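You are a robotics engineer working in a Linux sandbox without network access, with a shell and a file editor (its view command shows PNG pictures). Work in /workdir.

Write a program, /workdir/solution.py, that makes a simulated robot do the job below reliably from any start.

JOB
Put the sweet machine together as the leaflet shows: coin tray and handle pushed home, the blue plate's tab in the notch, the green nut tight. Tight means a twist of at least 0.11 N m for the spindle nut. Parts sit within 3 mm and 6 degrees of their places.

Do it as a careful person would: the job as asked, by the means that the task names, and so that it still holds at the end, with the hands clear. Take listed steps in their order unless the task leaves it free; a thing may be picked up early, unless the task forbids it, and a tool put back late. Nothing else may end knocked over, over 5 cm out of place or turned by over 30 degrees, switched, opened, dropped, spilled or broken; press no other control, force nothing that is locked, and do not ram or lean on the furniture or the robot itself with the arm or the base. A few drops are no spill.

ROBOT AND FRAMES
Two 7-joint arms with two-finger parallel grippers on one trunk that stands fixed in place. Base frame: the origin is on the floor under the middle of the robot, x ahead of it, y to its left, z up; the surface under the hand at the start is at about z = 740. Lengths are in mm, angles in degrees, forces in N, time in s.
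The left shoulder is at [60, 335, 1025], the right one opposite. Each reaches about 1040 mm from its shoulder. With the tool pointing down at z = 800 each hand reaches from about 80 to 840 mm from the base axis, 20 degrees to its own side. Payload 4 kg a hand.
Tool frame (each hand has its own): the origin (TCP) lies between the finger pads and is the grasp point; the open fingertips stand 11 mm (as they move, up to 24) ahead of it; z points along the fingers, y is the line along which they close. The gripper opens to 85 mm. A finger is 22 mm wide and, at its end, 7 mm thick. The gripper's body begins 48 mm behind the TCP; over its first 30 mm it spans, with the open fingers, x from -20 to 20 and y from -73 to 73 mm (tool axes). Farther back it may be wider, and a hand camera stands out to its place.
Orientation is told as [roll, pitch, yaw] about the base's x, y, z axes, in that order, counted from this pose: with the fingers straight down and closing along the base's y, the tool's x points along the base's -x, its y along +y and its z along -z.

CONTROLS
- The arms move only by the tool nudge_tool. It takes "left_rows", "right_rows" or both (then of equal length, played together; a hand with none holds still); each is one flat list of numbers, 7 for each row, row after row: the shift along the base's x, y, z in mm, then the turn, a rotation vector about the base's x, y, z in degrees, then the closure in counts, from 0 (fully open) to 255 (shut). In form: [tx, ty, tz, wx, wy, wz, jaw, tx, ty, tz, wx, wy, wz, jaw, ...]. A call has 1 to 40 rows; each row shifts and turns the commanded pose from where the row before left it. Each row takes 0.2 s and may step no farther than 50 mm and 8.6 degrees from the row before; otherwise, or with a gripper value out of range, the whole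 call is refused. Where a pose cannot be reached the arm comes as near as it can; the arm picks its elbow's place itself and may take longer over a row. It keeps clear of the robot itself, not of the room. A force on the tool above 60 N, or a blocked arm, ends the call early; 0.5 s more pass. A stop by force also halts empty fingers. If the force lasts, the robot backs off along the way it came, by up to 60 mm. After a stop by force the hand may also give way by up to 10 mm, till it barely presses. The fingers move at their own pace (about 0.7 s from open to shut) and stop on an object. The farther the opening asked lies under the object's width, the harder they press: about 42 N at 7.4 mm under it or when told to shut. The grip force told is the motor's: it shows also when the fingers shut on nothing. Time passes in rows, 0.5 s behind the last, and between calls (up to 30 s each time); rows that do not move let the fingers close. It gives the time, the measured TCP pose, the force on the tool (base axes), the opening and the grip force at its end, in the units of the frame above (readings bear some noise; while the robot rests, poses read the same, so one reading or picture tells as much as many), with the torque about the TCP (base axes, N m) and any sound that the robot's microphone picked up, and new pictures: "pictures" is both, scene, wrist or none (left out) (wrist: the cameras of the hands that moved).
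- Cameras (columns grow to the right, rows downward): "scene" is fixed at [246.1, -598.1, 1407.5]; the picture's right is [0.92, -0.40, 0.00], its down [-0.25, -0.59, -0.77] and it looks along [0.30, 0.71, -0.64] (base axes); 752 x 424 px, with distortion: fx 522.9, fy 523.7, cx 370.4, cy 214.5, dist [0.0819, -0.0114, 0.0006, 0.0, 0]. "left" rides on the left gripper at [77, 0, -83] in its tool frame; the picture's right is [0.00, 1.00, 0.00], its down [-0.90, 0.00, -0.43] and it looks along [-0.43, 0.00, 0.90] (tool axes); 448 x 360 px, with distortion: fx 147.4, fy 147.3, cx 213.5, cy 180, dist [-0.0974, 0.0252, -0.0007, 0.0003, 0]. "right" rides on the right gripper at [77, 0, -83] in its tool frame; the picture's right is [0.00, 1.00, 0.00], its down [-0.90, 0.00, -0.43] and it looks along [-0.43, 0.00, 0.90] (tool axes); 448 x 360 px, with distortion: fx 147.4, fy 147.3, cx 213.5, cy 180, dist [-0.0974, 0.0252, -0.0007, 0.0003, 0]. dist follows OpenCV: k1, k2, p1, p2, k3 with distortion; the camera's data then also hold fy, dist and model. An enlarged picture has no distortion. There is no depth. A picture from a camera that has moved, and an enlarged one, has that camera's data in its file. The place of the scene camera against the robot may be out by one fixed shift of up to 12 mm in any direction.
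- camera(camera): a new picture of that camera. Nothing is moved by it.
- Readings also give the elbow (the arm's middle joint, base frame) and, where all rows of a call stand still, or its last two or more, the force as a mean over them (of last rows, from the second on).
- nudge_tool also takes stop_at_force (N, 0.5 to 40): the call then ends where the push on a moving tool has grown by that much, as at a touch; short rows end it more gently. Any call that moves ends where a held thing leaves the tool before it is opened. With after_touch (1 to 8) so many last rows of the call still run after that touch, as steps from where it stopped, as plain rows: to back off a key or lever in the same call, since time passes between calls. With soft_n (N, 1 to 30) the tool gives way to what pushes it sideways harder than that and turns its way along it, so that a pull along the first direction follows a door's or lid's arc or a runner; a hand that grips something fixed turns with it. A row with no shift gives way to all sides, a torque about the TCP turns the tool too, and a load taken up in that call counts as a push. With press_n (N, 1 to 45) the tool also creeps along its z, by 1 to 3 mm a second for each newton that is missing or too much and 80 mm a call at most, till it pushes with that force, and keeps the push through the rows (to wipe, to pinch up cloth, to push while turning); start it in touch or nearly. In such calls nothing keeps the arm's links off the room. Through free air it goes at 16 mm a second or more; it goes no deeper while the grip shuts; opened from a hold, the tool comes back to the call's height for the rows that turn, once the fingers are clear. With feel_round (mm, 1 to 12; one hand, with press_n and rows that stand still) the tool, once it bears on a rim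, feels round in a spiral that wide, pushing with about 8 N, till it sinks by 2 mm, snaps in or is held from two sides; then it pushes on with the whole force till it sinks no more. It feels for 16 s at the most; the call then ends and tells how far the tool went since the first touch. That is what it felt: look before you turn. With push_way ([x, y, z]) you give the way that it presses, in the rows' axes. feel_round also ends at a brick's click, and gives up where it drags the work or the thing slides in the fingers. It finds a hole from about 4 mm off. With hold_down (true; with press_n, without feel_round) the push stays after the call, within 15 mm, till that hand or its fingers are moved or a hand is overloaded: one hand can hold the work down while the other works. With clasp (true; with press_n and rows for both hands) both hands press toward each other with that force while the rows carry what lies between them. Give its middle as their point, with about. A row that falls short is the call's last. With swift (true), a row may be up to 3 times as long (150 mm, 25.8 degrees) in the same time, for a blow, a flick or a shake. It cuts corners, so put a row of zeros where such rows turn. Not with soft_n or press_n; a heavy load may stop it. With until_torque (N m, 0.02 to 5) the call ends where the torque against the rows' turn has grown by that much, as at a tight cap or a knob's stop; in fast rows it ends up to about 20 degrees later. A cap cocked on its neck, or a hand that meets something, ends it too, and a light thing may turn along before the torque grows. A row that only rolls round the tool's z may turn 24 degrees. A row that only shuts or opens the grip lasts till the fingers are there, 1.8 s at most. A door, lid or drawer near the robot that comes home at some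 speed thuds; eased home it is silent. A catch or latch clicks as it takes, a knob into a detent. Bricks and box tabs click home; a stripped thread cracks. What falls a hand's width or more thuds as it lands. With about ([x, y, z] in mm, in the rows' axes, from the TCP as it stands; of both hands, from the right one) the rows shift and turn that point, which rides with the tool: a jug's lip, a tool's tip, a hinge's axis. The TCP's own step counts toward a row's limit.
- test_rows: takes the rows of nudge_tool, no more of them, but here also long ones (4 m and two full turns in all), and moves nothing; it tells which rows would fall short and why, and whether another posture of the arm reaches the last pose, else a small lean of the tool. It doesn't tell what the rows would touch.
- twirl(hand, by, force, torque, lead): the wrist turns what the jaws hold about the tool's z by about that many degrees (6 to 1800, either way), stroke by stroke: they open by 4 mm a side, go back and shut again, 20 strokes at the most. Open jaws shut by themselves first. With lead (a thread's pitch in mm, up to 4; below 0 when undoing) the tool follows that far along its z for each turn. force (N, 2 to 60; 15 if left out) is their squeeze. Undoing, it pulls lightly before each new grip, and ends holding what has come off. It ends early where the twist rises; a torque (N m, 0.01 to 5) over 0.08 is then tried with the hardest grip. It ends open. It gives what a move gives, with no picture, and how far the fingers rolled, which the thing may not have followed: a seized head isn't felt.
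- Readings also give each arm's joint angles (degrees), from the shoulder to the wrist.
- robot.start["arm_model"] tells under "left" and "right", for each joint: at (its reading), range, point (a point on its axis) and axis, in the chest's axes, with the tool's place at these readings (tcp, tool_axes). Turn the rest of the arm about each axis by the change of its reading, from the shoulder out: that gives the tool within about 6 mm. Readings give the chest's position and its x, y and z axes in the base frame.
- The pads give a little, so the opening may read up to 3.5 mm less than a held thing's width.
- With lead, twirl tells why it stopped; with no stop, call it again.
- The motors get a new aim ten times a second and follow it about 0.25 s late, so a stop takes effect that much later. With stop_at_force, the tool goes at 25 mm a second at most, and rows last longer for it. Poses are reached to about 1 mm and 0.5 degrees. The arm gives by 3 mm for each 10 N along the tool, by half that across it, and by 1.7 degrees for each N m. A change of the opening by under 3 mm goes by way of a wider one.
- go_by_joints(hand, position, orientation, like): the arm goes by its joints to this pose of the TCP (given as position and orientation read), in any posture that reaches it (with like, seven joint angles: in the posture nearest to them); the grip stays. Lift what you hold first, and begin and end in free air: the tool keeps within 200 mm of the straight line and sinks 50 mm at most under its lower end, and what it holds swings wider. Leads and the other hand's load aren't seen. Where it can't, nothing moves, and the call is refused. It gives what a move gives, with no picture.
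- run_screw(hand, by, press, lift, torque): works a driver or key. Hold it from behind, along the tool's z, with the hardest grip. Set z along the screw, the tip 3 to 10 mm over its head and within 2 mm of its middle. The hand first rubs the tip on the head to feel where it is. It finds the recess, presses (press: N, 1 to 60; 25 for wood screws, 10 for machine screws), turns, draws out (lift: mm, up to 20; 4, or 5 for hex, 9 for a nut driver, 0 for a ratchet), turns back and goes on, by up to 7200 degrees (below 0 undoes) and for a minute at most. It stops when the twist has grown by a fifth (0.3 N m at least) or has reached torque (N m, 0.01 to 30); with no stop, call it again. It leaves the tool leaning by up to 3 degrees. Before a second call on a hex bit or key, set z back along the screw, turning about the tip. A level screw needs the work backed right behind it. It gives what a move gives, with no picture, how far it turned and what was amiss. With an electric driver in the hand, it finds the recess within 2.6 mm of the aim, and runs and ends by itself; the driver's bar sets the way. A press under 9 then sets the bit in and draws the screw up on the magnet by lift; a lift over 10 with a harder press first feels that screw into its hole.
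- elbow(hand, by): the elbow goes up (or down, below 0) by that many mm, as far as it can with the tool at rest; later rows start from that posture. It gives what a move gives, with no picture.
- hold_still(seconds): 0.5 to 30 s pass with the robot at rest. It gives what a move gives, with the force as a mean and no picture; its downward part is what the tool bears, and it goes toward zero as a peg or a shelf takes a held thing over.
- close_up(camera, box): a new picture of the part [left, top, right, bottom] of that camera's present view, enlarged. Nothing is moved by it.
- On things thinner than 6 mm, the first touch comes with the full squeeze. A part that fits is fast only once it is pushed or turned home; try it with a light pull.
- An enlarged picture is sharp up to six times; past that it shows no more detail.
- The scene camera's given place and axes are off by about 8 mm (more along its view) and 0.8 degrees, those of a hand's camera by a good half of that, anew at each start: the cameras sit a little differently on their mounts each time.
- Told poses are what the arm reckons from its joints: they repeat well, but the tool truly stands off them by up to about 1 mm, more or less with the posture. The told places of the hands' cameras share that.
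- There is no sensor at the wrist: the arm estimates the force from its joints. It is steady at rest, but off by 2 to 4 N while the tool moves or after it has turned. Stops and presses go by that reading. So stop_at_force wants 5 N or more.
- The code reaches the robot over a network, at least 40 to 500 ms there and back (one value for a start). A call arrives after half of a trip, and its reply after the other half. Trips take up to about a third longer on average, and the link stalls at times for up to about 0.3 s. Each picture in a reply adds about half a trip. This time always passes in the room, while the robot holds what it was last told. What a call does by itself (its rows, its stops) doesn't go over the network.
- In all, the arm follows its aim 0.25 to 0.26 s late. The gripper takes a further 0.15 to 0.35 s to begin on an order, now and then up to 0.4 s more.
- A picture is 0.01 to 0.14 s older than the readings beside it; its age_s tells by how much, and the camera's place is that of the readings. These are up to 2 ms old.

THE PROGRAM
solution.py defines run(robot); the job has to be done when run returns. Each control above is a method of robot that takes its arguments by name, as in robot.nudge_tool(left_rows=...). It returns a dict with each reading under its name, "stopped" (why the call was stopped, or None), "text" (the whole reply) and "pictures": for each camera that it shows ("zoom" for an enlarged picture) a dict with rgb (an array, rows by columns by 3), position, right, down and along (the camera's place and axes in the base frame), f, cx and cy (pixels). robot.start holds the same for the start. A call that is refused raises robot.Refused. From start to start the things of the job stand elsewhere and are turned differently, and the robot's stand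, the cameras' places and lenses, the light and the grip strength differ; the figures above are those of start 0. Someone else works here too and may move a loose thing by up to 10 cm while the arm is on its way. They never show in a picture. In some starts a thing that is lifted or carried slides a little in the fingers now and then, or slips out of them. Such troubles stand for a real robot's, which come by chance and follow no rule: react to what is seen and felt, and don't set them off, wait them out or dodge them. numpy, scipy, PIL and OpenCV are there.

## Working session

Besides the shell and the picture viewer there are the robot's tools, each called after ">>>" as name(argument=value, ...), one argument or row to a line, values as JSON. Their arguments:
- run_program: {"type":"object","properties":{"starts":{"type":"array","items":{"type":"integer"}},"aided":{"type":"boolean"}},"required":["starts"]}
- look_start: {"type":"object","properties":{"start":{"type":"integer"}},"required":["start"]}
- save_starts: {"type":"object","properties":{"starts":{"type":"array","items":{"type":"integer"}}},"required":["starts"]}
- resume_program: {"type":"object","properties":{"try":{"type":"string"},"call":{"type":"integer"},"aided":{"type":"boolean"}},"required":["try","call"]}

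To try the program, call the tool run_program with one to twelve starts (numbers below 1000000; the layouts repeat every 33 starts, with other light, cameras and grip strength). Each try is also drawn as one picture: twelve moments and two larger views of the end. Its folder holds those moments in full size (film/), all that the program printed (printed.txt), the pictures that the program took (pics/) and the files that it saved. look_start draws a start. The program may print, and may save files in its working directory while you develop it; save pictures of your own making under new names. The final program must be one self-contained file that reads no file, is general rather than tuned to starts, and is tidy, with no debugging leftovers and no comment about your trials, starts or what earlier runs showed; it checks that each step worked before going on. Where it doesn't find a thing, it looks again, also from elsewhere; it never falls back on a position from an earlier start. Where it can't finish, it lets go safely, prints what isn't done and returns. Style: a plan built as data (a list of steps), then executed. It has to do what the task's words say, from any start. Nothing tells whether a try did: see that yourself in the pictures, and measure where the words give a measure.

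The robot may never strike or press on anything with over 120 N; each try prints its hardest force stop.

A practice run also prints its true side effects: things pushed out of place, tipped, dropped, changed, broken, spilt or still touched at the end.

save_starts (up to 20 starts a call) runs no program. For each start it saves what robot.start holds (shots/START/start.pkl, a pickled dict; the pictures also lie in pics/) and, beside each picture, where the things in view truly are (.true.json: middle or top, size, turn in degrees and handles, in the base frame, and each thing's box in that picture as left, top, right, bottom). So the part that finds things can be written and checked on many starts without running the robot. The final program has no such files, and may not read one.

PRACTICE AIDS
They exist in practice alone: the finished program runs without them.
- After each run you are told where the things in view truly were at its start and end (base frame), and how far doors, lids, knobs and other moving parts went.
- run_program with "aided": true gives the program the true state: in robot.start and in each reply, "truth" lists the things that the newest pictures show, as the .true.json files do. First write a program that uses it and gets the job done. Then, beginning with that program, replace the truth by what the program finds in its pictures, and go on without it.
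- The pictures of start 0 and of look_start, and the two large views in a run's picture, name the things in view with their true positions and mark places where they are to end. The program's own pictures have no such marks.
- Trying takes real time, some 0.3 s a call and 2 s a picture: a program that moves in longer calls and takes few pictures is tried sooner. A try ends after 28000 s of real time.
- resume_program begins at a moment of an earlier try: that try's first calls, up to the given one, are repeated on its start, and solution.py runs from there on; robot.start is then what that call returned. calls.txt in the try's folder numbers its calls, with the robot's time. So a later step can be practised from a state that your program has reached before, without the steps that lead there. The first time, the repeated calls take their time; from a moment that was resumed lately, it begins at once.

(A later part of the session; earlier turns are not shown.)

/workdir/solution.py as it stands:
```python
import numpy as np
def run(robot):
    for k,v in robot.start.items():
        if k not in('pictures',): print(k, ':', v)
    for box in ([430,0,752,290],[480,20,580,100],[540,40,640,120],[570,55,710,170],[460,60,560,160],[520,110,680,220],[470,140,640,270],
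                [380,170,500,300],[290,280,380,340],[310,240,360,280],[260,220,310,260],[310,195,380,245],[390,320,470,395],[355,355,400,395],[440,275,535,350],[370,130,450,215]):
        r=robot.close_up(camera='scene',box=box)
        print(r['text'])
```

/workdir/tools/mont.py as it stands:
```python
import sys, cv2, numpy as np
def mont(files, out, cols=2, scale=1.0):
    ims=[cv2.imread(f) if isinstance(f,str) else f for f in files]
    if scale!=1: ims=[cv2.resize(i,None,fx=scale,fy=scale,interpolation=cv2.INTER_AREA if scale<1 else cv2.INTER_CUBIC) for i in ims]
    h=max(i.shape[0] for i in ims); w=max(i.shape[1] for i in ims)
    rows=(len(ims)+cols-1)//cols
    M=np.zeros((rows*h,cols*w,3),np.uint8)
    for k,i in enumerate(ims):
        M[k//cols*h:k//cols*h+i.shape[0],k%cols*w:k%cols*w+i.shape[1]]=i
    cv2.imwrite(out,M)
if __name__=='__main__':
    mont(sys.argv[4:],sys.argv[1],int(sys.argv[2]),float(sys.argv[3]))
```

View /workdir/tmp/a.png

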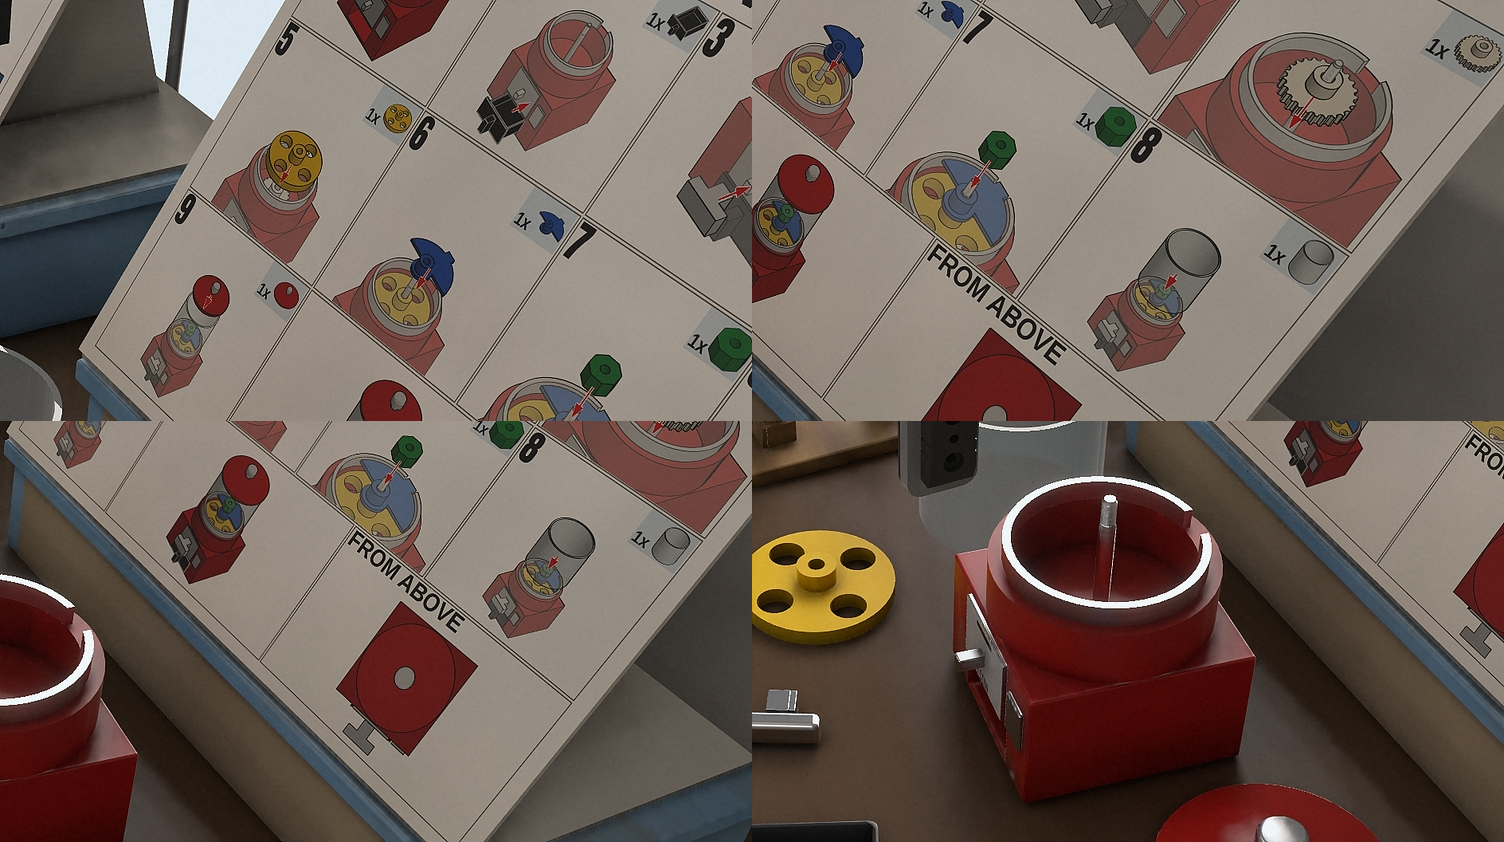

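View /workdir/tmp/b.png

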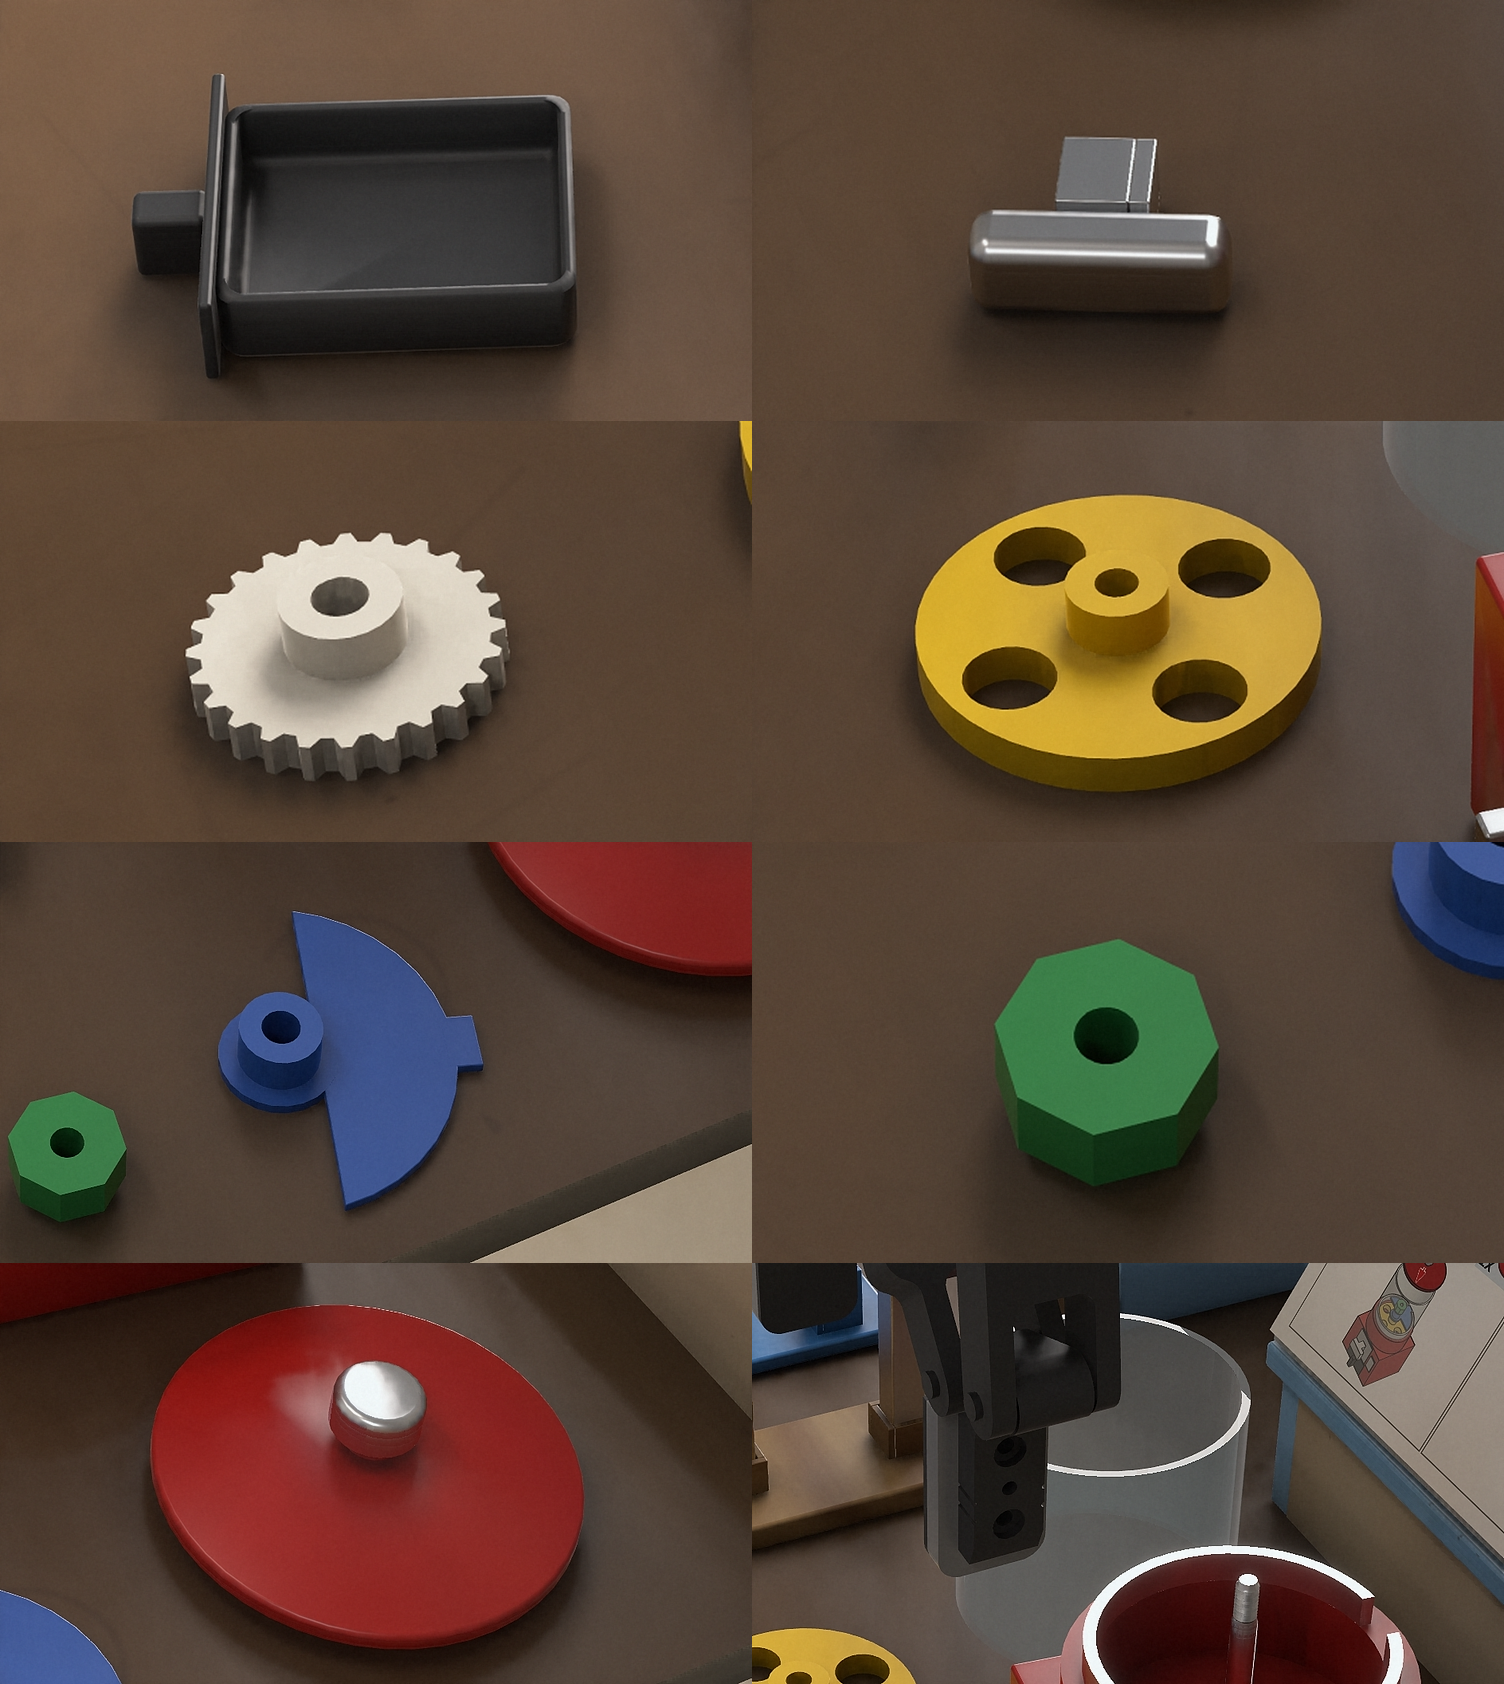

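```bash
cd /workdir; cat > tools/lay.py <<'EOF'
import json,glob,pickle,numpy as np
names=['sweet machine base','coin tray','wing handle','drive gear','pocket wheel','cover plate','spindle nut','sweet machine globe','sweet machine lid']
def truth(s):
    T={}
    for c in('left','right','scene'):
        for t in json.load(open(f'shots/{s}/pics/000_{c}.true.json'))['things']:
            T[t['name']]=t
    return T
if __name__=='__main__':
  for s in range(20):
    T=truth(s)
    print(s,' | '.join('%s %d,%d %d'%(n.split()[-1],*T[n]['centre'][:2],T[n]['yaw']) for n in names), T[names[0]]['foot_top_z'])
  for s in range(20):
    T=truth(s)
    st=pickle.load(open(f'shots/{s}/start.pkl','rb'))
    print(s,st['left_position'],st['right_position'],st['chest position'],[ (k,v['position'],v['f'],v['rgb'].shape) for k,v in st['pictures'].items() if k=='scene'], st['pictures']['left']['f'], {tuple(T[n]['size']) for n in names}=={tuple(truth(0)[n]['size']) for n in names})
EOF
python3 tools/lay.py; python3 tools/mont.py tmp/a.png 3 0.85 shots/{1,2,3,4,5,6,7,8,9,10,11,12}/pics/000_scene.png
```

```text
0 base 608,-18 -98 | tray 410,-74 -112 | handle 452,34 -26 | gear 385,124 -126 | wheel 512,133 -75 | plate 510,-204 -109 | nut 427,-208 -76 | globe 656,162 -91 | lid 636,-172 -178 [740.0, 885.0]
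1 base 648,-26 98 | tray 398,-127 -93 | handle 368,5 43 | gear 472,-3 -165 | wheel 472,141 110 | plate 427,-257 -33 | nut 501,-84 152 | globe 665,152 -94 | lid 641,-196 -90 [740.0, 885.0]
2 base 749,89 90 | tray 492,77 108 | handle 626,-48 -74 | gear 457,289 114 | wheel 590,236 -99 | plate 515,-40 10 | nut 611,47 -60 | globe 767,262 -93 | lid 735,-114 -176 [740.0, 885.0]
3 base 680,-71 -97 | tray 415,-207 92 | handle 500,-116 106 | gear 441,32 -1 | wheel 543,87 -83 | plate 536,-218 -122 | nut 430,-283 54 | globe 697,104 -76 | lid 694,-242 -96 [740.0, 885.0]
4 base 747,25 -113 | tray 485,-69 34 | handle 584,-15 113 | gear 529,57 5 | wheel 589,194 -93 | plate 571,-208 136 | nut 600,-91 -94 | globe 733,216 -88 | lid 725,-138 -90 [740.0, 885.0]
5 base 622,-80 -176 | tray 475,-112 -75 | handle 372,-50 39 | gear 357,134 -136 | wheel 480,18 -177 | plate 471,-223 -95 | nut 387,-224 56 | globe 653,108 -77 | lid 629,-241 -83 [740.0, 885.0]
6 base 556,-40 81 | tray 395,-100 145 | handle 435,91 -171 | gear 393,30 -90 | wheel 454,191 -41 | plate 706,11 -92 | nut 331,54 -177 | globe 636,158 -61 | lid 639,-200 -2 [740.0, 885.0]
7 base 675,-70 -90 | tray 460,-16 -171 | handle 572,-177 -87 | gear 407,112 -3 | wheel 520,109 -95 | plate 554,-274 75 | nut 503,-142 -74 | globe 700,101 27 | lid 693,-247 -92 [740.0, 885.0]
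8 base 725,-40 -103 | tray 565,-43 -85 | handle 535,36 -38 | gear 457,211 -119 | wheel 566,163 -12 | plate 525,-149 -18 | nut 449,3 -92 | globe 748,148 -22 | lid 722,-233 53 [740.0, 885.0]
9 base 621,95 -94 | tray 478,26 -23 | handle 468,127 56 | gear 344,298 46 | wheel 493,251 -55 | plate 496,-97 92 | nut 377,51 79 | globe 665,243 88 | lid 648,-80 -139 [740.0, 885.0]
10 base 666,38 -92 | tray 424,-175 -104 | handle 536,10 -107 | gear 494,85 76 | wheel 509,219 2 | plate 573,-104 18 | nut 467,-32 -27 | globe 710,196 -75 | lid 727,-129 -86 [740.0, 885.0]
11 base 655,-2 -87 | tray 486,-69 155 | handle 359,-65 -71 | gear 376,99 -113 | wheel 491,69 -80 | plate 497,-228 -104 | nut 355,-137 -42 | globe 670,151 5 | lid 637,-159 74 [740.0, 885.0]
12 base 691,-126 -118 | tray 503,-63 78 | handle 429,25 -103 | gear 417,133 -75 | wheel 533,72 40 | plate 467,-199 -92 | nut 541,-160 -41 | globe 689,80 -89 | lid 694,-303 85 [740.0, 885.0]
13 base 750,24 -92 | tray 482,186 93 | handle 509,96 108 | gear 462,283 39 | wheel 610,193 -86 | plate 526,-140 16 | nut 634,63 -52 | globe 750,192 -103 | lid 753,-134 -77 [740.0, 885.0]
14 base 691,79 -75 | tray 438,15 -88 | handle 553,112 -148 | gear 375,190 158 | wheel 503,255 16 | plate 533,-97 -111 | nut 424,-70 -173 | globe 651,245 -104 | lid 695,-84 -98 [740.0, 885.0]
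15 base 773,-17 179 | tray 599,-259 71 | handle 557,194 -77 | gear 498,85 -4 | wheel 547,-103 -92 | plate 652,-48 -84 | nut 497,-208 -19 | globe 687,156 103 | lid 767,-197 -87 [740.0, 885.0]
16 base 711,26 -102 | tray 574,-10 5 | handle 550,79 180 | gear 447,67 -35 | wheel 573,210 105 | plate 566,-161 -11 | nut 449,-113 -88 | globe 743,208 -92 | lid 748,-137 -89 [740.0, 885.0]
17 base 704,117 -86 | tray 553,65 -85 | handle 588,167 -103 | gear 429,282 33 | wheel 549,294 -39 | plate 500,-45 -167 | nut 494,142 -63 | globe 706,298 -100 | lid 705,-43 -86 [740.0, 885.0]
18 base 642,-35 -116 | tray 467,-62 -176 | handle 461,46 51 | gear 388,49 -8 | wheel 503,144 173 | plate 451,-231 63 | nut 379,-35 -85 | globe 631,134 -89 | lid 591,-229 88 [740.0, 885.0]
19 base 659,116 84 | tray 499,88 -59 | handle 529,192 163 | gear 408,247 -139 | wheel 554,318 -90 | plate 530,-54 145 | nut 428,-54 66 | globe 720,311 -5 | lid 674,-31 -88 [740.0, 885.0]
0 [410.9, 206.0, 1098.7] [414.0, -200.5, 1127.0] [0.0, -0.1, 1024.7] [('scene', array([ 246.1, -598.1, 1407.5]), 522.9, (424, 752, 3))] 147.4 True
1 [417.4, 192.5, 1110.4] [433.5, -152.5, 1090.5] [0.1, -0.2, 1024.9] [('scene', array([ 251.4,  907.6, 1559.3]), 562.0, (424, 752, 3))] 147.4 True
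2 [490.8, 383.2, 1018.7] [372.2, -55.9, 1128.2] [0.1, -0.1, 1024.9] [('scene', array([ 437. , -426.6, 1537.2]), 552.2, (424, 752, 3))] 147.4 True
3 [512.0, 182.1, 1035.0] [496.8, -220.5, 1039.5] [-0.1, 0.2, 1024.7] [('scene', array([ 358.1, -663.4, 1448.7]), 495.5, (424, 752, 3))] 147.4 True
4 [411.2, 205.0, 1102.3] [421.3, -184.4, 1104.6] [-0.0, -0.2, 1024.9] [('scene', array([ 507.3,  489.2, 1520.8]), 505.2, (424, 752, 3))] 147.4 True
5 [515.0, 173.4, 1041.5] [473.5, -267.0, 1077.4] [0.2, 0.0, 1024.7] [('scene', array([  69.1,  896.7, 1490.1]), 562.0, (424, 752, 3))] 147.4 True
6 [414.0, 200.7, 1099.5] [433.3, -152.0, 1121.6] [0.1, 0.1, 1024.8] [('scene', array([ 351.2, -693.1, 1358.3]), 562.0, (424, 752, 3))] 147.4 True
7 [434.1, 150.8, 1115.8] [481.6, -252.5, 1057.4] [0.0, 0.1, 1024.8] [('scene', array([ 246.5,  841.9, 1556.1]), 562.0, (424, 752, 3))] 147.4 True
8 [389.0, 245.1, 1105.0] [443.2, -121.8, 1091.0] [-0.2, 0.0, 1024.8] [('scene', array([ 299.9,  629.8, 1368.5]), 450.4, (424, 752, 3))] 147.4 True
9 [453.9, 298.9, 1031.8] [453.1, -77.9, 1123.3] [-0.2, 0.0, 1024.7] [('scene', array([ 289.7, -542.8, 1423.4]), 554.3, (424, 752, 3))] 147.4 True
10 [447.5, 308.3, 1096.6] [434.9, -149.0, 1105.2] [0.0, 0.0, 1024.8] [('scene', array([ 299.9, -687.7, 1822.1]), 562.0, (424, 752, 3))] 147.4 True
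11 [428.9, 164.9, 1093.1] [433.9, -153.1, 1050.1] [0.0, 0.2, 1024.9] [('scene', array([ 289.4,  497.5, 1541.5]), 545.1, (424, 752, 3))] 147.4 True
12 [430.7, 160.2, 1065.3] [487.2, -241.3, 1049.6] [-0.1, -0.2, 1025.0] [('scene', array([  237.6, -1098.3,  1547.7]), 562.0, (424, 752, 3))] 147.4 True
13 [467.6, 276.6, 1043.2] [432.8, -154.7, 1053.0] [0.1, 0.0, 1024.9] [('scene', array([  68.8, 1058.3, 2074.5]), 562.0, (424, 752, 3))] 147.4 True
14 [484.4, 398.7, 1020.0] [374.1, -38.8, 1027.3] [0.0, -0.1, 1024.8] [('scene', array([ 278.1, -582.2, 1850.7]), 562.0, (424, 752, 3))] 147.4 True
15 [416.4, 193.2, 1092.9] [502.3, -206.5, 1026.8] [0.1, 0.0, 1024.6] [('scene', array([ 418.7,  592.6, 1413.8]), 496.9, (424, 752, 3))] 147.4 True
16 [465.2, 281.2, 1068.4] [446.5, -109.4, 1051.0] [-0.0, 0.1, 1024.8] [('scene', array([ 435.1, -411.4, 1586.3]), 518.5, (424, 752, 3))] 147.4 True
17 [499.5, 449.3, 1034.0] [451.2, -90.0, 1092.2] [-0.1, -0.1, 1024.7] [('scene', array([ 432.6,  235.5, 1748.4]), 422.7, (424, 752, 3))] 147.4 True
18 [400.4, 226.5, 1125.2] [438.8, -138.1, 1112.2] [-0.1, -0.1, 1024.7] [('scene', array([ 403.5, -617.3, 1449.5]), 490.3, (424, 752, 3))] 147.4 True
19 [445.9, 310.8, 1101.6] [453.7, -73.0, 1037.4] [-0.2, 0.0, 1024.8] [('scene', array([ 189.3,  701. , 1326.5]), 528.6, (424, 752, 3))] 147.4 True
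```

View /workdir/tmp/a.png

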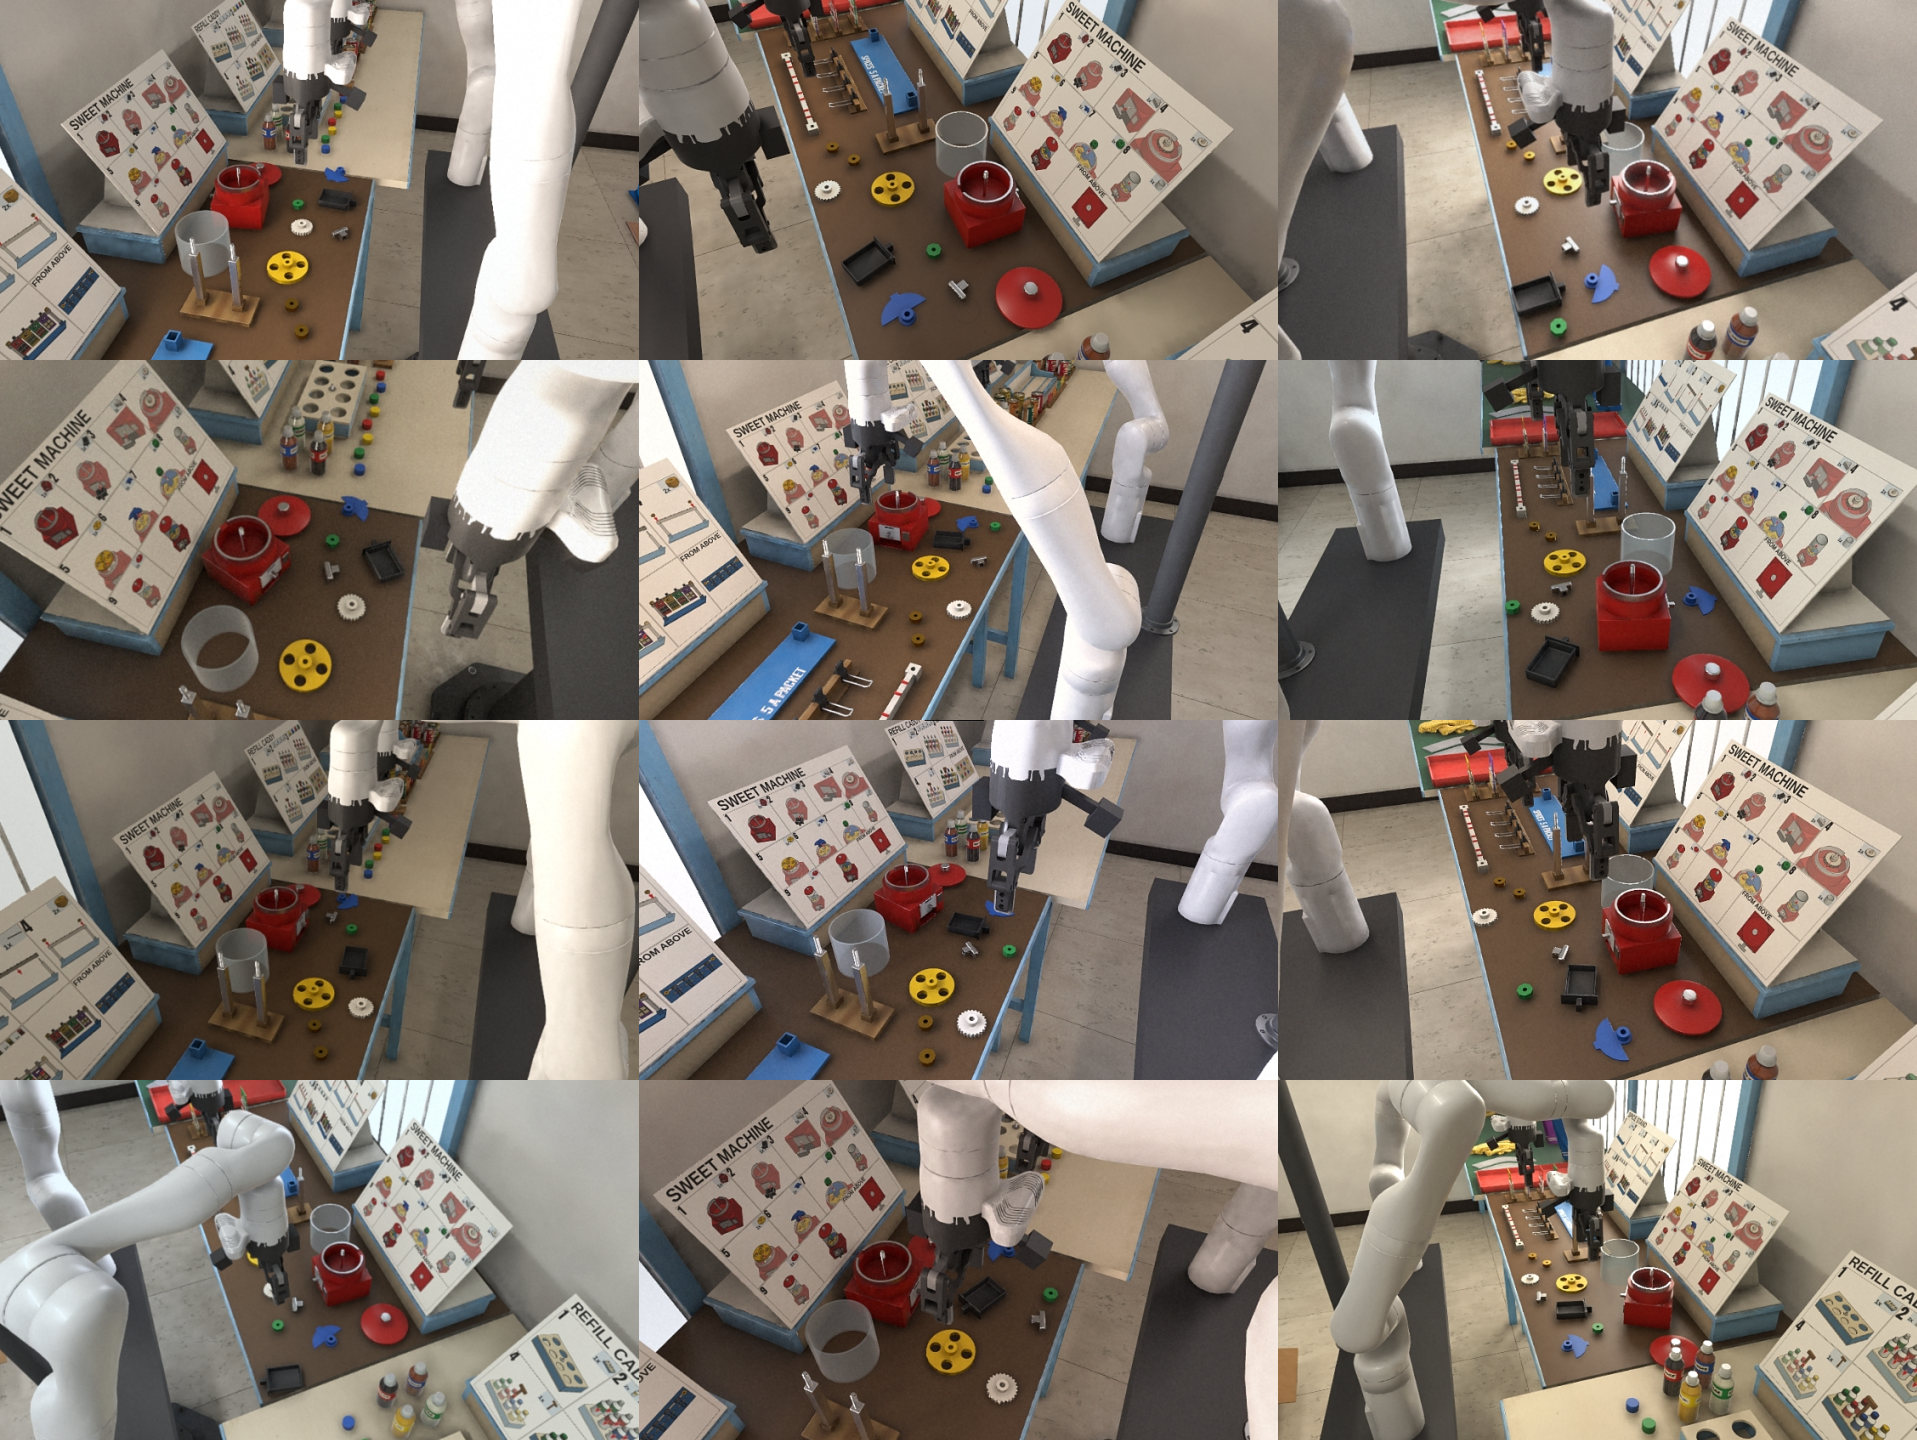

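```bash
cd /workdir; cat runs/002_start0/pics/008_zoom.json; echo; cat runs/002_start0/calls.txt | head -5; mkdir -p exp; cat > exp/lib0.py <<'EOF'
import numpy as np, pickle, time, os
from scipy.spatial.transform import Rotation as Rot
R0=np.diag([-1.,1,-1])
def rpy(r,p,y): return Rot.from_euler('xyz',[r,p,y],degrees=True).as_matrix()@R0
def rz(a): return Rot.from_euler('z',a,degrees=True).as_matrix()
class Bot:
    def __init__(s,robot):
        s.r=robot; s.last=robot.start; s.jaw={h:int(np.clip(round((85-s.last[h+'_finger_gap'])*3),0,255)) if s.last[h+'_gripper_force']<5 else 255 for h in('left','right')}; s.log=[]
    def pose(s,h): return np.array(s.last[h+'_position'],float), rpy(*s.last[h+'_orientation'])
    def show(s,h,tag=''):
        L=s.last
        print(tag,'t',L['t'],L[h+'_position'],L[h+'_orientation'],'F',L[h+'_ft_force'],'T',L[h+'_ft_torque'],'gap',L[h+'_finger_gap'],L[h+'_gripper_force'],'q',L[h+'_joint angles'],'stop',L['stopped'],[ (k,L[k]) for k in L if not k.startswith(('left_','right_','chest')) and k not in('text','pictures','truth','t','stopped','arm_model')])
    def rows(s,h,rows,**kw):
        s.last=s.r.nudge_tool(**{h+'_rows':[float(x) for r in rows for x in r]},**kw); return s.last
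    def go(s,h,p=None,R=None,jaw=None,step=40,astep=8,still=0,**kw):
        p0,Rn=s.pose(h)
        p=p0 if p is None else np.array(p,float); R=Rn if R is None else R
        if jaw is not None: s.jaw[h]=jaw
        w=Rot.from_matrix(R@Rn.T).as_rotvec(degrees=True); d=p-p0
        n=int(max(1,np.ceil(np.linalg.norm(d)/step),np.ceil(np.linalg.norm(w)/astep)))
        rows=[[*(d/n),*(w/n),s.jaw[h]]]*n+[[0]*6+[s.jaw[h]]]*still
        for i in range(0,len(rows),40):
            s.rows(h,rows[i:i+40],**kw)
            if s.last['stopped']: break
        return s.last
    def by(s,h,d,n=1,w=(0,0,0),still=0,**kw):
        return s.rows(h,[[*(np.array(d,float)/n),*(np.array(w,float)/n),s.jaw[h]]]*n+[[0]*6+[s.jaw[h]]]*still,**kw)
    def grip(s,h,j,n=1):
        s.jaw[h]=j; return s.rows(h,[[0]*6+[j]]*n)
    def cam(s,h,tag=''):
        r=s.r.camera(camera=h); p=r['pictures'][h]; s.keep(h,p,tag); return p
    def keep(s,h,p,tag):
        s.log.append(dict(hand=h,tag=tag,pic=p,read={k:v for k,v in s.last.items() if k not in('pictures','text')}))
    def zoom(s,h,P,rad,tag=''):
        c=s.r.start['pictures'].get(h) if 'pictures' in s.r.start and h in s.r.start['pictures'] else None
        if c is None:
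            if not hasattr(s,'cams'): s.cams={}
            if h not in s.cams: s.cams[h]=s.r.camera(camera=h)['pictures'][h]
            c=s.cams[h]
        if h=='scene':
            C=np.array(c['position']); A=np.array([c['right'],c['down'],c['along']])
        else:
            p,R=s.pose(h); C=p+R@[77.4,0,-83.4]; A=np.array([[0,1,0],[-.9026,0,-.4305],[-.4305,0,.9026]])@R.T
        q=A@(np.array(P)-C); x,y=q[:2]/q[2]; r2=x*x+y*y; k=c['dist']; g=1+k[0]*r2+k[1]*r2*r2
        u,v=c['f']*x*g+c['cx'],c['f']*y*g+c['cy']; H,W=c['rgb'].shape[:2]
        b=max(rad*c['f']/q[2],H/12); a=b*W/H
        u=np.clip(u,a,W-a); v=np.clip(v,b,H-b)
        r=s.r.close_up(camera=h,box=[float(u-a),float(v-b),float(u+a),float(v+b)])
        s.keep(h,r['pictures']['zoom'],tag); return r['pictures']['zoom']
    def save(s): pickle.dump(s.log,open('log.pkl','wb'))
EOF
cat > exp/e1.py <<'EOF'
def run(robot):
    b=Bot(robot); t0=time.time()
    print(os.getcwd(), os.path.exists('/workdir/exp'))
    h='right'
    r=b.go(h,[520,-30,930],rpy(0,0,0)); print(r['text']); print(r.keys())
    b.cam(h,'a'); z=b.zoom(h,[617,-18,850],90,'base'); print({k:v for k,v in z.items() if k!='rgb'},z['rgb'].shape)
    r=robot.camera(camera='scene'); print(r.keys(), r['text'])
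    b.go(h,[690,-30,930]); b.show(h)
    b.cam(h,'a'); b.zoom(h,[617,-18,870],70,'basetop')
    b.go(h,[510,-5,930],rpy(0,0,-8)); b.show(h)
    b.go(h,[510,-5,810],rpy(0,-30,-8)); b.show(h)
    b.cam(h,'a'); b.zoom(h,[555,-10,790],70,'front'); b.zoom(h,[545,-10,795],15,'shaft')
    b.zoom('scene',[450,-5,850],120,'gripper')
    b.go(h,[520,-130,830],rpy(0,-30,40)); b.show(h)
    b.zoom(h,[575,-20,800],80,'corner')
    b.go(h,[480,-30,930],rpy(0,0,-40)); b.show(h)
    b.go(h,[470,60,850],rpy(0,0,-110)); b.show(h)
    b.go(h,[470,60,800],rpy(0,-20,-116)); b.show(h)
    b.cam(h,'a'); b.zoom(h,[452,34,748],25,'socket'); b.zoom(h,[410,-74,753],55,'tray')
    b.zoom('scene',[470,60,850],120,'gripper')
    b.grip(h,255); b.show(h); b.cam(h,'shut'); b.zoom('scene',[470,60,850],120,'gripper')
    for j in(200,170,150,100,50,0):
        b.grip(h,j); b.show(h,str(j))
    b.go(h,[480,-130,900],rpy(0,0,0)); b.show(h)
    b.go(h,[550,-172,790],rpy(0,-40,0)); b.show(h)
    b.zoom(h,[636,-172,760],60,'lid'); b.zoom('scene',[490,-172,820],120,'gripper')
    b.go(h,[480,-170,950],rpy(0,0,0)); b.show(h)
    b.save(); print(time.time()-t0)
EOF
cat exp/lib0.py exp/e1.py > solution.py
```

```text
{"position": [246.1, -598.1, 1407.5], "right": [0.9186, -0.3952, 0.0], "down": [-0.2519, -0.5856, -0.7705], "along": [0.3045, 0.7077, -0.6375], "f": 1697.4, "cx": 151.1, "cy": 144.0, "age_s": 0.044}
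1 0.1 s close_up
2 0.1 s close_up
3 0.2 s close_up
4 0.3 s close_up
5 0.3 s close_up
```

>>> run_program(
  starts=[0],
  aided=true,
)

```text
start 0: the program ran to its end; ended at 39 s after 36 calls; force stops 0; side effects: none; picture: runs/003_start0/film.png
truly, at the start (base frame, mm): sweet machine base middle [608.0, -18.0, 813.0], turned -98.0 degrees; coin tray middle [410.0, -74.0, 753.0], turned -112.0 degrees; wing handle middle [452.0, 34.0, 748.0], turned -26.0 degrees; drive gear middle [385.0, 124.0, 749.0], turned -126.0 degrees; pocket wheel middle [512.0, 133.0, 751.0], turned -75.0 degrees; cover plate middle [510.0, -204.0, 747.0], turned -109.0 degrees; sweet machine globe middle [656.0, 162.0, 790.0], turned -91.0 degrees; sweet machine lid middle [636.0, -172.0, 761.0], turned -178.0 degrees; spindle nut middle [427.0, -208.0, 748.0], turned -76.0 degrees; square post middle [540.0, 280.0, 841.0], turned -90.0 degrees; square post middle [620.0, 280.0, 841.0], turned -90.0 degrees; brass thumb nut middle [435.0, 250.0, 748.0], turned 90.0 degrees; brass thumb nut middle [400.0, 310.0, 748.0], turned 90.0 degrees; post block middle [580.0, 280.0, 754.0], turned -90.0 degrees; small soy sauce bottle middle [585.0, -360.0, 801.0], turned 3.0 degrees; peg hook middle [467.0, 451.0, 769.0], turned -90.0 degrees
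truly, at the end (base frame, mm): sweet machine base middle [608.0, -18.0, 813.0], turned -98.0 degrees; coin tray middle [410.0, -74.0, 753.0], turned -112.0 degrees; wing handle middle [452.0, 34.0, 748.0], turned -26.0 degrees; drive gear middle [385.0, 124.0, 749.0], turned -126.0 degrees; pocket wheel middle [512.0, 133.0, 751.0], turned -75.0 degrees; cover plate middle [510.0, -204.0, 747.0], turned -109.0 degrees; sweet machine globe middle [656.0, 162.0, 790.0], turned -91.0 degrees; sweet machine lid middle [636.0, -172.0, 761.0], turned -178.0 degrees; spindle nut middle [427.0, -208.0, 748.0], turned -76.0 degrees; small soy sauce bottle middle [585.0, -360.0, 801.0], turned 3.0 degrees; bottle cap middle [482.0, -380.0, 749.0], turned 90.0 degrees; small fish sauce bottle middle [660.0, -360.0, 801.0], turned 10.0 degrees; square post middle [540.0, 280.0, 841.0], turned -90.0 degrees; small cooking oil bottle middle [585.0, -435.0, 801.0], turned -16.0 degrees; bottle cap middle [494.0, -440.0, 749.0], turned 90.0 degrees; square post middle [620.0, 280.0, 841.0], turned -90.0 degrees
.2 0.0 q [54.1, 63.9, 20.8, 50.0, 168.8, -86.9, -155.1] stop None [("right joints allow a turn about the tool's z of", [0.0, -330.0])]
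 t 22.8 [469.6, 59.7, 800.3] [-0.1, -20.1, -115.9] F [-4.3, 2.7, -0.5] T [-0.09, -0.8, 0.01] gap 0.0 29.7 q [54.1, 64.1, 20.9, 49.9, 168.7, -87.0, -155.0] stop None [("right joints allow a turn about the tool's z of", [0.0, -330.0])]
200 t 24.1 [469.6, 59.7, 800.3] [-0.1, -20.1, -115.9] F [-4.7, 3.2, -0.7] T [-0.16, -0.86, 0.04] gap 18.0 0.1 q [54.1, 64.1, 20.9, 49.9, 168.7, -87.0, -155.0] stop None [("right joints allow a turn about the tool's z of", [0.0, -330.0])]
170 t 25.2 [469.6, 59.7, 800.3] [-0.1, -20.1, -115.9] F [-4.6, 3.2, -0.7] T [-0.13, -0.85, 0.06] gap 28.1 0.1 q [54.1, 64.1, 20.9, 49.9, 168.7, -87.0, -155.0] stop None [("right joints allow a turn about the tool's z of", [0.0, -330.0])]
150 t 26.4 [469.6, 59.7, 800.3] [-0.1, -20.1, -115.9] F [-4.7, 3.0, -1.0] T [-0.14, -0.83, 0.05] gap 34.8 0.0 q [54.1, 64.1, 20.9, 49.9, 168.7, -87.0, -155.0] stop None [("right joints allow a turn about the tool's z of", [0.0, -330.0])]
100 t 27.5 [469.6, 59.7, 800.3] [-0.1, -20.1, -115.9] F [-4.5, 3.3, -0.7] T [-0.14, -0.83, 0.04] gap 52.0 0.1 q [54.1, 64.1, 20.9, 49.9, 168.7, -87.0, -155.0] stop None [("right joints allow a turn about the tool's z of", [0.0, -330.0])]
50 t 29.1 [469.6, 59.7, 800.3] [-0.1, -20.1, -115.9] F [-4.9, 3.3, -1.2] T [-0.16, -0.89, 0.05] gap 68.8 0.2 q [54.1, 64.1, 20.9, 49.9, 168.7, -87.0, -155.0] stop None [("right joints allow a turn about the tool's z of", [0.0, -330.0])]
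0 t 30.4 [469.6, 59.7, 800.3] [-0.1, -20.1, -115.9] F [-5.1, 3.1, -0.9] T [-0.11, -0.93, 0.04] gap 84.8 0.1 q [54.1, 64.1, 20.9, 49.9, 168.7, -87.0, -155.0] stop None [("right joints allow a turn about the tool's z of", [0.0, -330.0])]
 t 34.0 [480.3, -129.3, 899.7] [0.5, 0.1, 0.3] F [0.5, 0.8, 0.6] T [-0.06, 0.04, 0.04] gap 84.8 0.0 q [45.5, 31.7, 30.9, 96.3, 160.7, -57.2, -7.6] stop None [("right joints allow a turn about the tool's z of", [200.0, -190.0])]
 t 36.3 [550.0, -171.5, 789.2] [-0.3, -39.8, -0.1] F [-0.6, 0.9, 2.1] T [0.0, 0.05, -0.01] gap 84.8 0.1 q [29.5, 42.1, 1.1, 128.6, 144.7, 31.6, 7.8] stop None [("right joints allow a turn about the tool's z of", [260.0, -200.0])]
 t 39.2 [479.8, -170.1, 950.2] [0.0, -0.5, -0.2] F [0.1, 1.1, 0.8] T [-0.06, -0.02, 0.04] gap 84.8 0.1 q [59.5, 33.1, 60.6, 95.9, 149.4, -68.8, 8.2] stop None [("right joints allow a turn about the tool's z of", [210.0, -190.0])]
46.03522276878357
```

```bash
cd /workdir; head -c 6500 runs/003_start0/printed.txt; ls runs/003_start0 runs/003_start0/pics | grep -v json | tr '\n' ' '; P=runs/003_start0/pics; python3 - <<'EOF'
import pickle,sys,cv2
sys.path.insert(0,'tools')
from mont import mont
L=pickle.load(open('runs/003_start0/log.pkl','rb'))
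mont([l['pic']['rgb'][...,::-1] for l in L if l['hand']!='scene'],'tmp/a.png',4,1)
mont([l['pic']['rgb'][...,::-1] for l in L if l['hand']=='scene'],'tmp/b.png',2,1)
EOF
```

```text
/workdir/runs/003_start0 True
t: 2.9
left_position: [410.9, 206.0, 1098.7]
left_orientation: [0.0, 0.0, 0.0]
left_ft_force: [-0.8, -1.0, 0.2]
left_ft_torque: [0.21, -0.08, 0.0]
left_finger_gap: 85.2
left_gripper_force: 0.0
left_joint angles: [-0.5, 9.5, -23.8, 87.2, 3.8, 84.1, 156.6]
left_elbow: [126.9, 337.1, 1439.9]
right_position: [519.9, -31.4, 930.7]
right_orientation: [0.0, -0.1, 0.0]
right_ft_force: [0.6, 1.7, 1.3]
right_ft_torque: [-0.13, -0.02, -0.1]
right_finger_gap: 85.2
right_gripper_force: 0.1
right_joint angles: [9.0, 46.4, -48.7, 73.3, 34.3, 74.9, 122.8]
right_elbow: [359.0, -290.1, 1318.0]
right joints allow a turn about the tool's z of: [360.0, -60.0]
chest position: [0.0, -0.1, 1024.7]
chest axes: [[1.0, 0.0, 0.0], [0.0, 1.0, 0.0], [0.0, 0.0, 1.0]]
dict_keys(['stopped', 'text', 't', 'left_position', 'left_orientation', 'left_ft_force', 'left_ft_torque', 'left_finger_gap', 'left_gripper_force', 'left_joint angles', 'left_elbow', 'right_position', 'right_orientation', 'right_ft_force', 'right_ft_torque', 'right_finger_gap', 'right_gripper_force', 'right_joint angles', 'right_elbow', "right joints allow a turn about the tool's z of", 'chest position', 'chest axes', 'truth', 'pictures'])
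{'position': array([ 442.4,  -30. , 1013.9]), 'right': array([1.e-03, 1.e+00, 5.e-04]), 'down': array([ 0.9019, -0.001 ,  0.4319]), 'along': array([ 4.319e-01,  1.000e-04, -9.019e-01]), 'f': 410.2, 'cx': 197.1, 'cy': 8.5, 'age_s': 0.026} (358, 448, 3)
dict_keys(['stopped', 'text', 'taken', 'truth', 'pictures']) taken
 t 4.9 [689.1, -29.0, 929.6] [0.1, 0.1, 0.0] F [-0.8, 1.5, 1.2] T [-0.12, -0.27, -0.09] gap 85.2 0.0 q [21.8, 69.4, -41.7, 13.1, 39.2, 100.7, 149.4] stop None [("right joints allow a turn about the tool's z of", [320.0, -20.0])]
 t 7.6 [510.6, -4.5, 929.7] [-0.1, -0.2, -8.2] F [-1.0, 1.0, 0.4] T [-0.05, -0.28, 0.03] gap 85.2 0.0 q [13.1, 46.8, -47.1, 71.6, 33.8, 75.2, 112.7] stop None [("right joints allow a turn about the tool's z of", [340.0, -70.0])]
 t 9.1 [510.9, -5.2, 811.1] [0.0, -29.7, -7.7] F [-0.1, 1.6, 1.2] T [-0.12, -0.07, -0.12] gap 85.2 0.0 q [42.3, 42.3, -10.1, 103.7, 65.2, 34.8, 68.0] stop None [("right joints allow a turn about the tool's z of", [360.0, -110.0])]
 t 11.8 [519.2, -129.5, 829.2] [0.1, -30.3, 40.2] F [1.9, 1.2, 1.4] T [-0.31, 0.34, -0.05] gap 85.2 0.0 q [-3.1, 35.3, -26.5, 122.5, 138.1, 3.9, 67.4] stop None [("right joints allow a turn about the tool's z of", [290.0, -140.0])]
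 t 14.8 [479.7, -31.5, 930.8] [-0.2, -0.2, -40.4] F [-2.3, 1.2, -0.1] T [0.1, -0.5, -0.19] gap 85.2 0.0 q [69.1, 44.9, 63.0, 83.5, 139.9, -76.2, -43.8] stop None [("right joints allow a turn about the tool's z of", [150.0, -240.0])]
 t 17.3 [470.1, 61.2, 849.2] [-0.1, 0.4, -109.9] F [-1.0, 2.9, -2.8] T [-0.04, -0.45, -0.06] gap 85.2 0.0 q [75.2, 61.1, 70.4, 78.1, 122.5, -79.1, -115.3] stop None [("right joints allow a turn about the tool's z of", [60.0, -320.0])]
 t 20.6 [469.7, 59.9, 801.3] [-0.1, -20.0, -116.0] F [-2.7, 3.8, -0.7] T [-0.22, -0.63, -0.06] gap 85.2 0.0 q [54.1, 63.9, 20.8, 50.0, 168.8, -86.9, -155.1] stop None [("right joints allow a turn about the tool's z of", [0.0, -330.0])]
 t 22.8 [469.6, 59.7, 800.3] [-0.1, -20.1, -115.9] F [-4.3, 2.7, -0.5] T [-0.09, -0.8, 0.01] gap 0.0 29.7 q [54.1, 64.1, 20.9, 49.9, 168.7, -87.0, -155.0] stop None [("right joints allow a turn about the tool's z of", [0.0, -330.0])]
200 t 24.1 [469.6, 59.7, 800.3] [-0.1, -20.1, -115.9] F [-4.7, 3.2, -0.7] T [-0.16, -0.86, 0.04] gap 18.0 0.1 q [54.1, 64.1, 20.9, 49.9, 168.7, -87.0, -155.0] stop None [("right joints allow a turn about the tool's z of", [0.0, -330.0])]
170 t 25.2 [469.6, 59.7, 800.3] [-0.1, -20.1, -115.9] F [-4.6, 3.2, -0.7] T [-0.13, -0.85, 0.06] gap 28.1 0.1 q [54.1, 64.1, 20.9, 49.9, 168.7, -87.0, -155.0] stop None [("right joints allow a turn about the tool's z of", [0.0, -330.0])]
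150 t 26.4 [469.6, 59.7, 800.3] [-0.1, -20.1, -115.9] F [-4.7, 3.0, -1.0] T [-0.14, -0.83, 0.05] gap 34.8 0.0 q [54.1, 64.1, 20.9, 49.9, 168.7, -87.0, -155.0] stop None [("right joints allow a turn about the tool's z of", [0.0, -330.0])]
100 t 27.5 [469.6, 59.7, 800.3] [-0.1, -20.1, -115.9] F [-4.5, 3.3, -0.7] T [-0.14, -0.83, 0.04] gap 52.0 0.1 q [54.1, 64.1, 20.9, 49.9, 168.7, -87.0, -155.0] stop None [("right joints allow a turn about the tool's z of", [0.0, -330.0])]
50 t 29.1 [469.6, 59.7, 800.3] [-0.1, -20.1, -115.9] F [-4.9, 3.3, -1.2] T [-0.16, -0.89, 0.05] gap 68.8 0.2 q [54.1, 64.1, 20.9, 49.9, 168.7, -87.0, -155.0] stop None [("right joints allow a turn about the tool's z of", [0.0, -330.0])]
0 t 30.4 [469.6, 59.7, 800.3] [-0.1, -20.1, -115.9] F [-5.1, 3.1, -0.9] T [-0.11, -0.93, 0.04] gap 84.8 0.1 q [54.1, 64.1, 20.9, 49.9, 168.7, -87.0, -155.0] stop None [("right joints allow a turn about the tool's z of", [0.0, -330.0])]
 t 34.0 [480.3, -129.3, 899.7] [0.5, 0.1, 0.3] F [0.5, 0.8, 0.6] T [-0.06, 0.04, 0.04] gap 84.8 0.0 q [45.5, 31.7, 30.9, 96.3, 160.7, -57.2, -7.6] stop None [("right joints allow a turn about the tool's z of", [200.0, -190.0])]
 t 36.3 [550.0, -171.5, 789.2] [-0.3, -39.8, -0.1] F [-0.6, 0.9, 2.1] T [0.0, 0.05, -0.01] gap 84.8 0.1 q [29.5, 42.1, 1.1, 128.6, 144.7, 31.6, 7.8] stop None [("right joints allow a turn about the tool's z of", [260.0, -200.0])]
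 t 39.2 [479.8, -170.1, 950.2] [0.0, -0.5, -0.2] F [0.1, 1.1, 0.8] T [-0.06, -0.02, 0.04] gap 84.8 0.1 q [59.5, 33.1, 60.6, 95.9, 149.4, -68.8, 8.2] stop None [("right joints allow a turn about the tool's z of", [210.0, -190.0])]
46.03522276878357
runs/003_start0: calls.txt film film.png log.pkl pics printed.txt solution.py  runs/003_start0/pics: 000_left.png 000_right.png 000_scene.png 002_right.png 003_zoom.png 004_scene.png 006_right.png 007_zoom.png 011_right.png 012_zoom.png 013_zoom.png 014_zoom.png 016_zoom.png 022_right.png 023_zoom.png 024_zoom.png 025_zoom.png 027_right.png 028_zoom.png 039_zoom.png 040_zoom.png 
```

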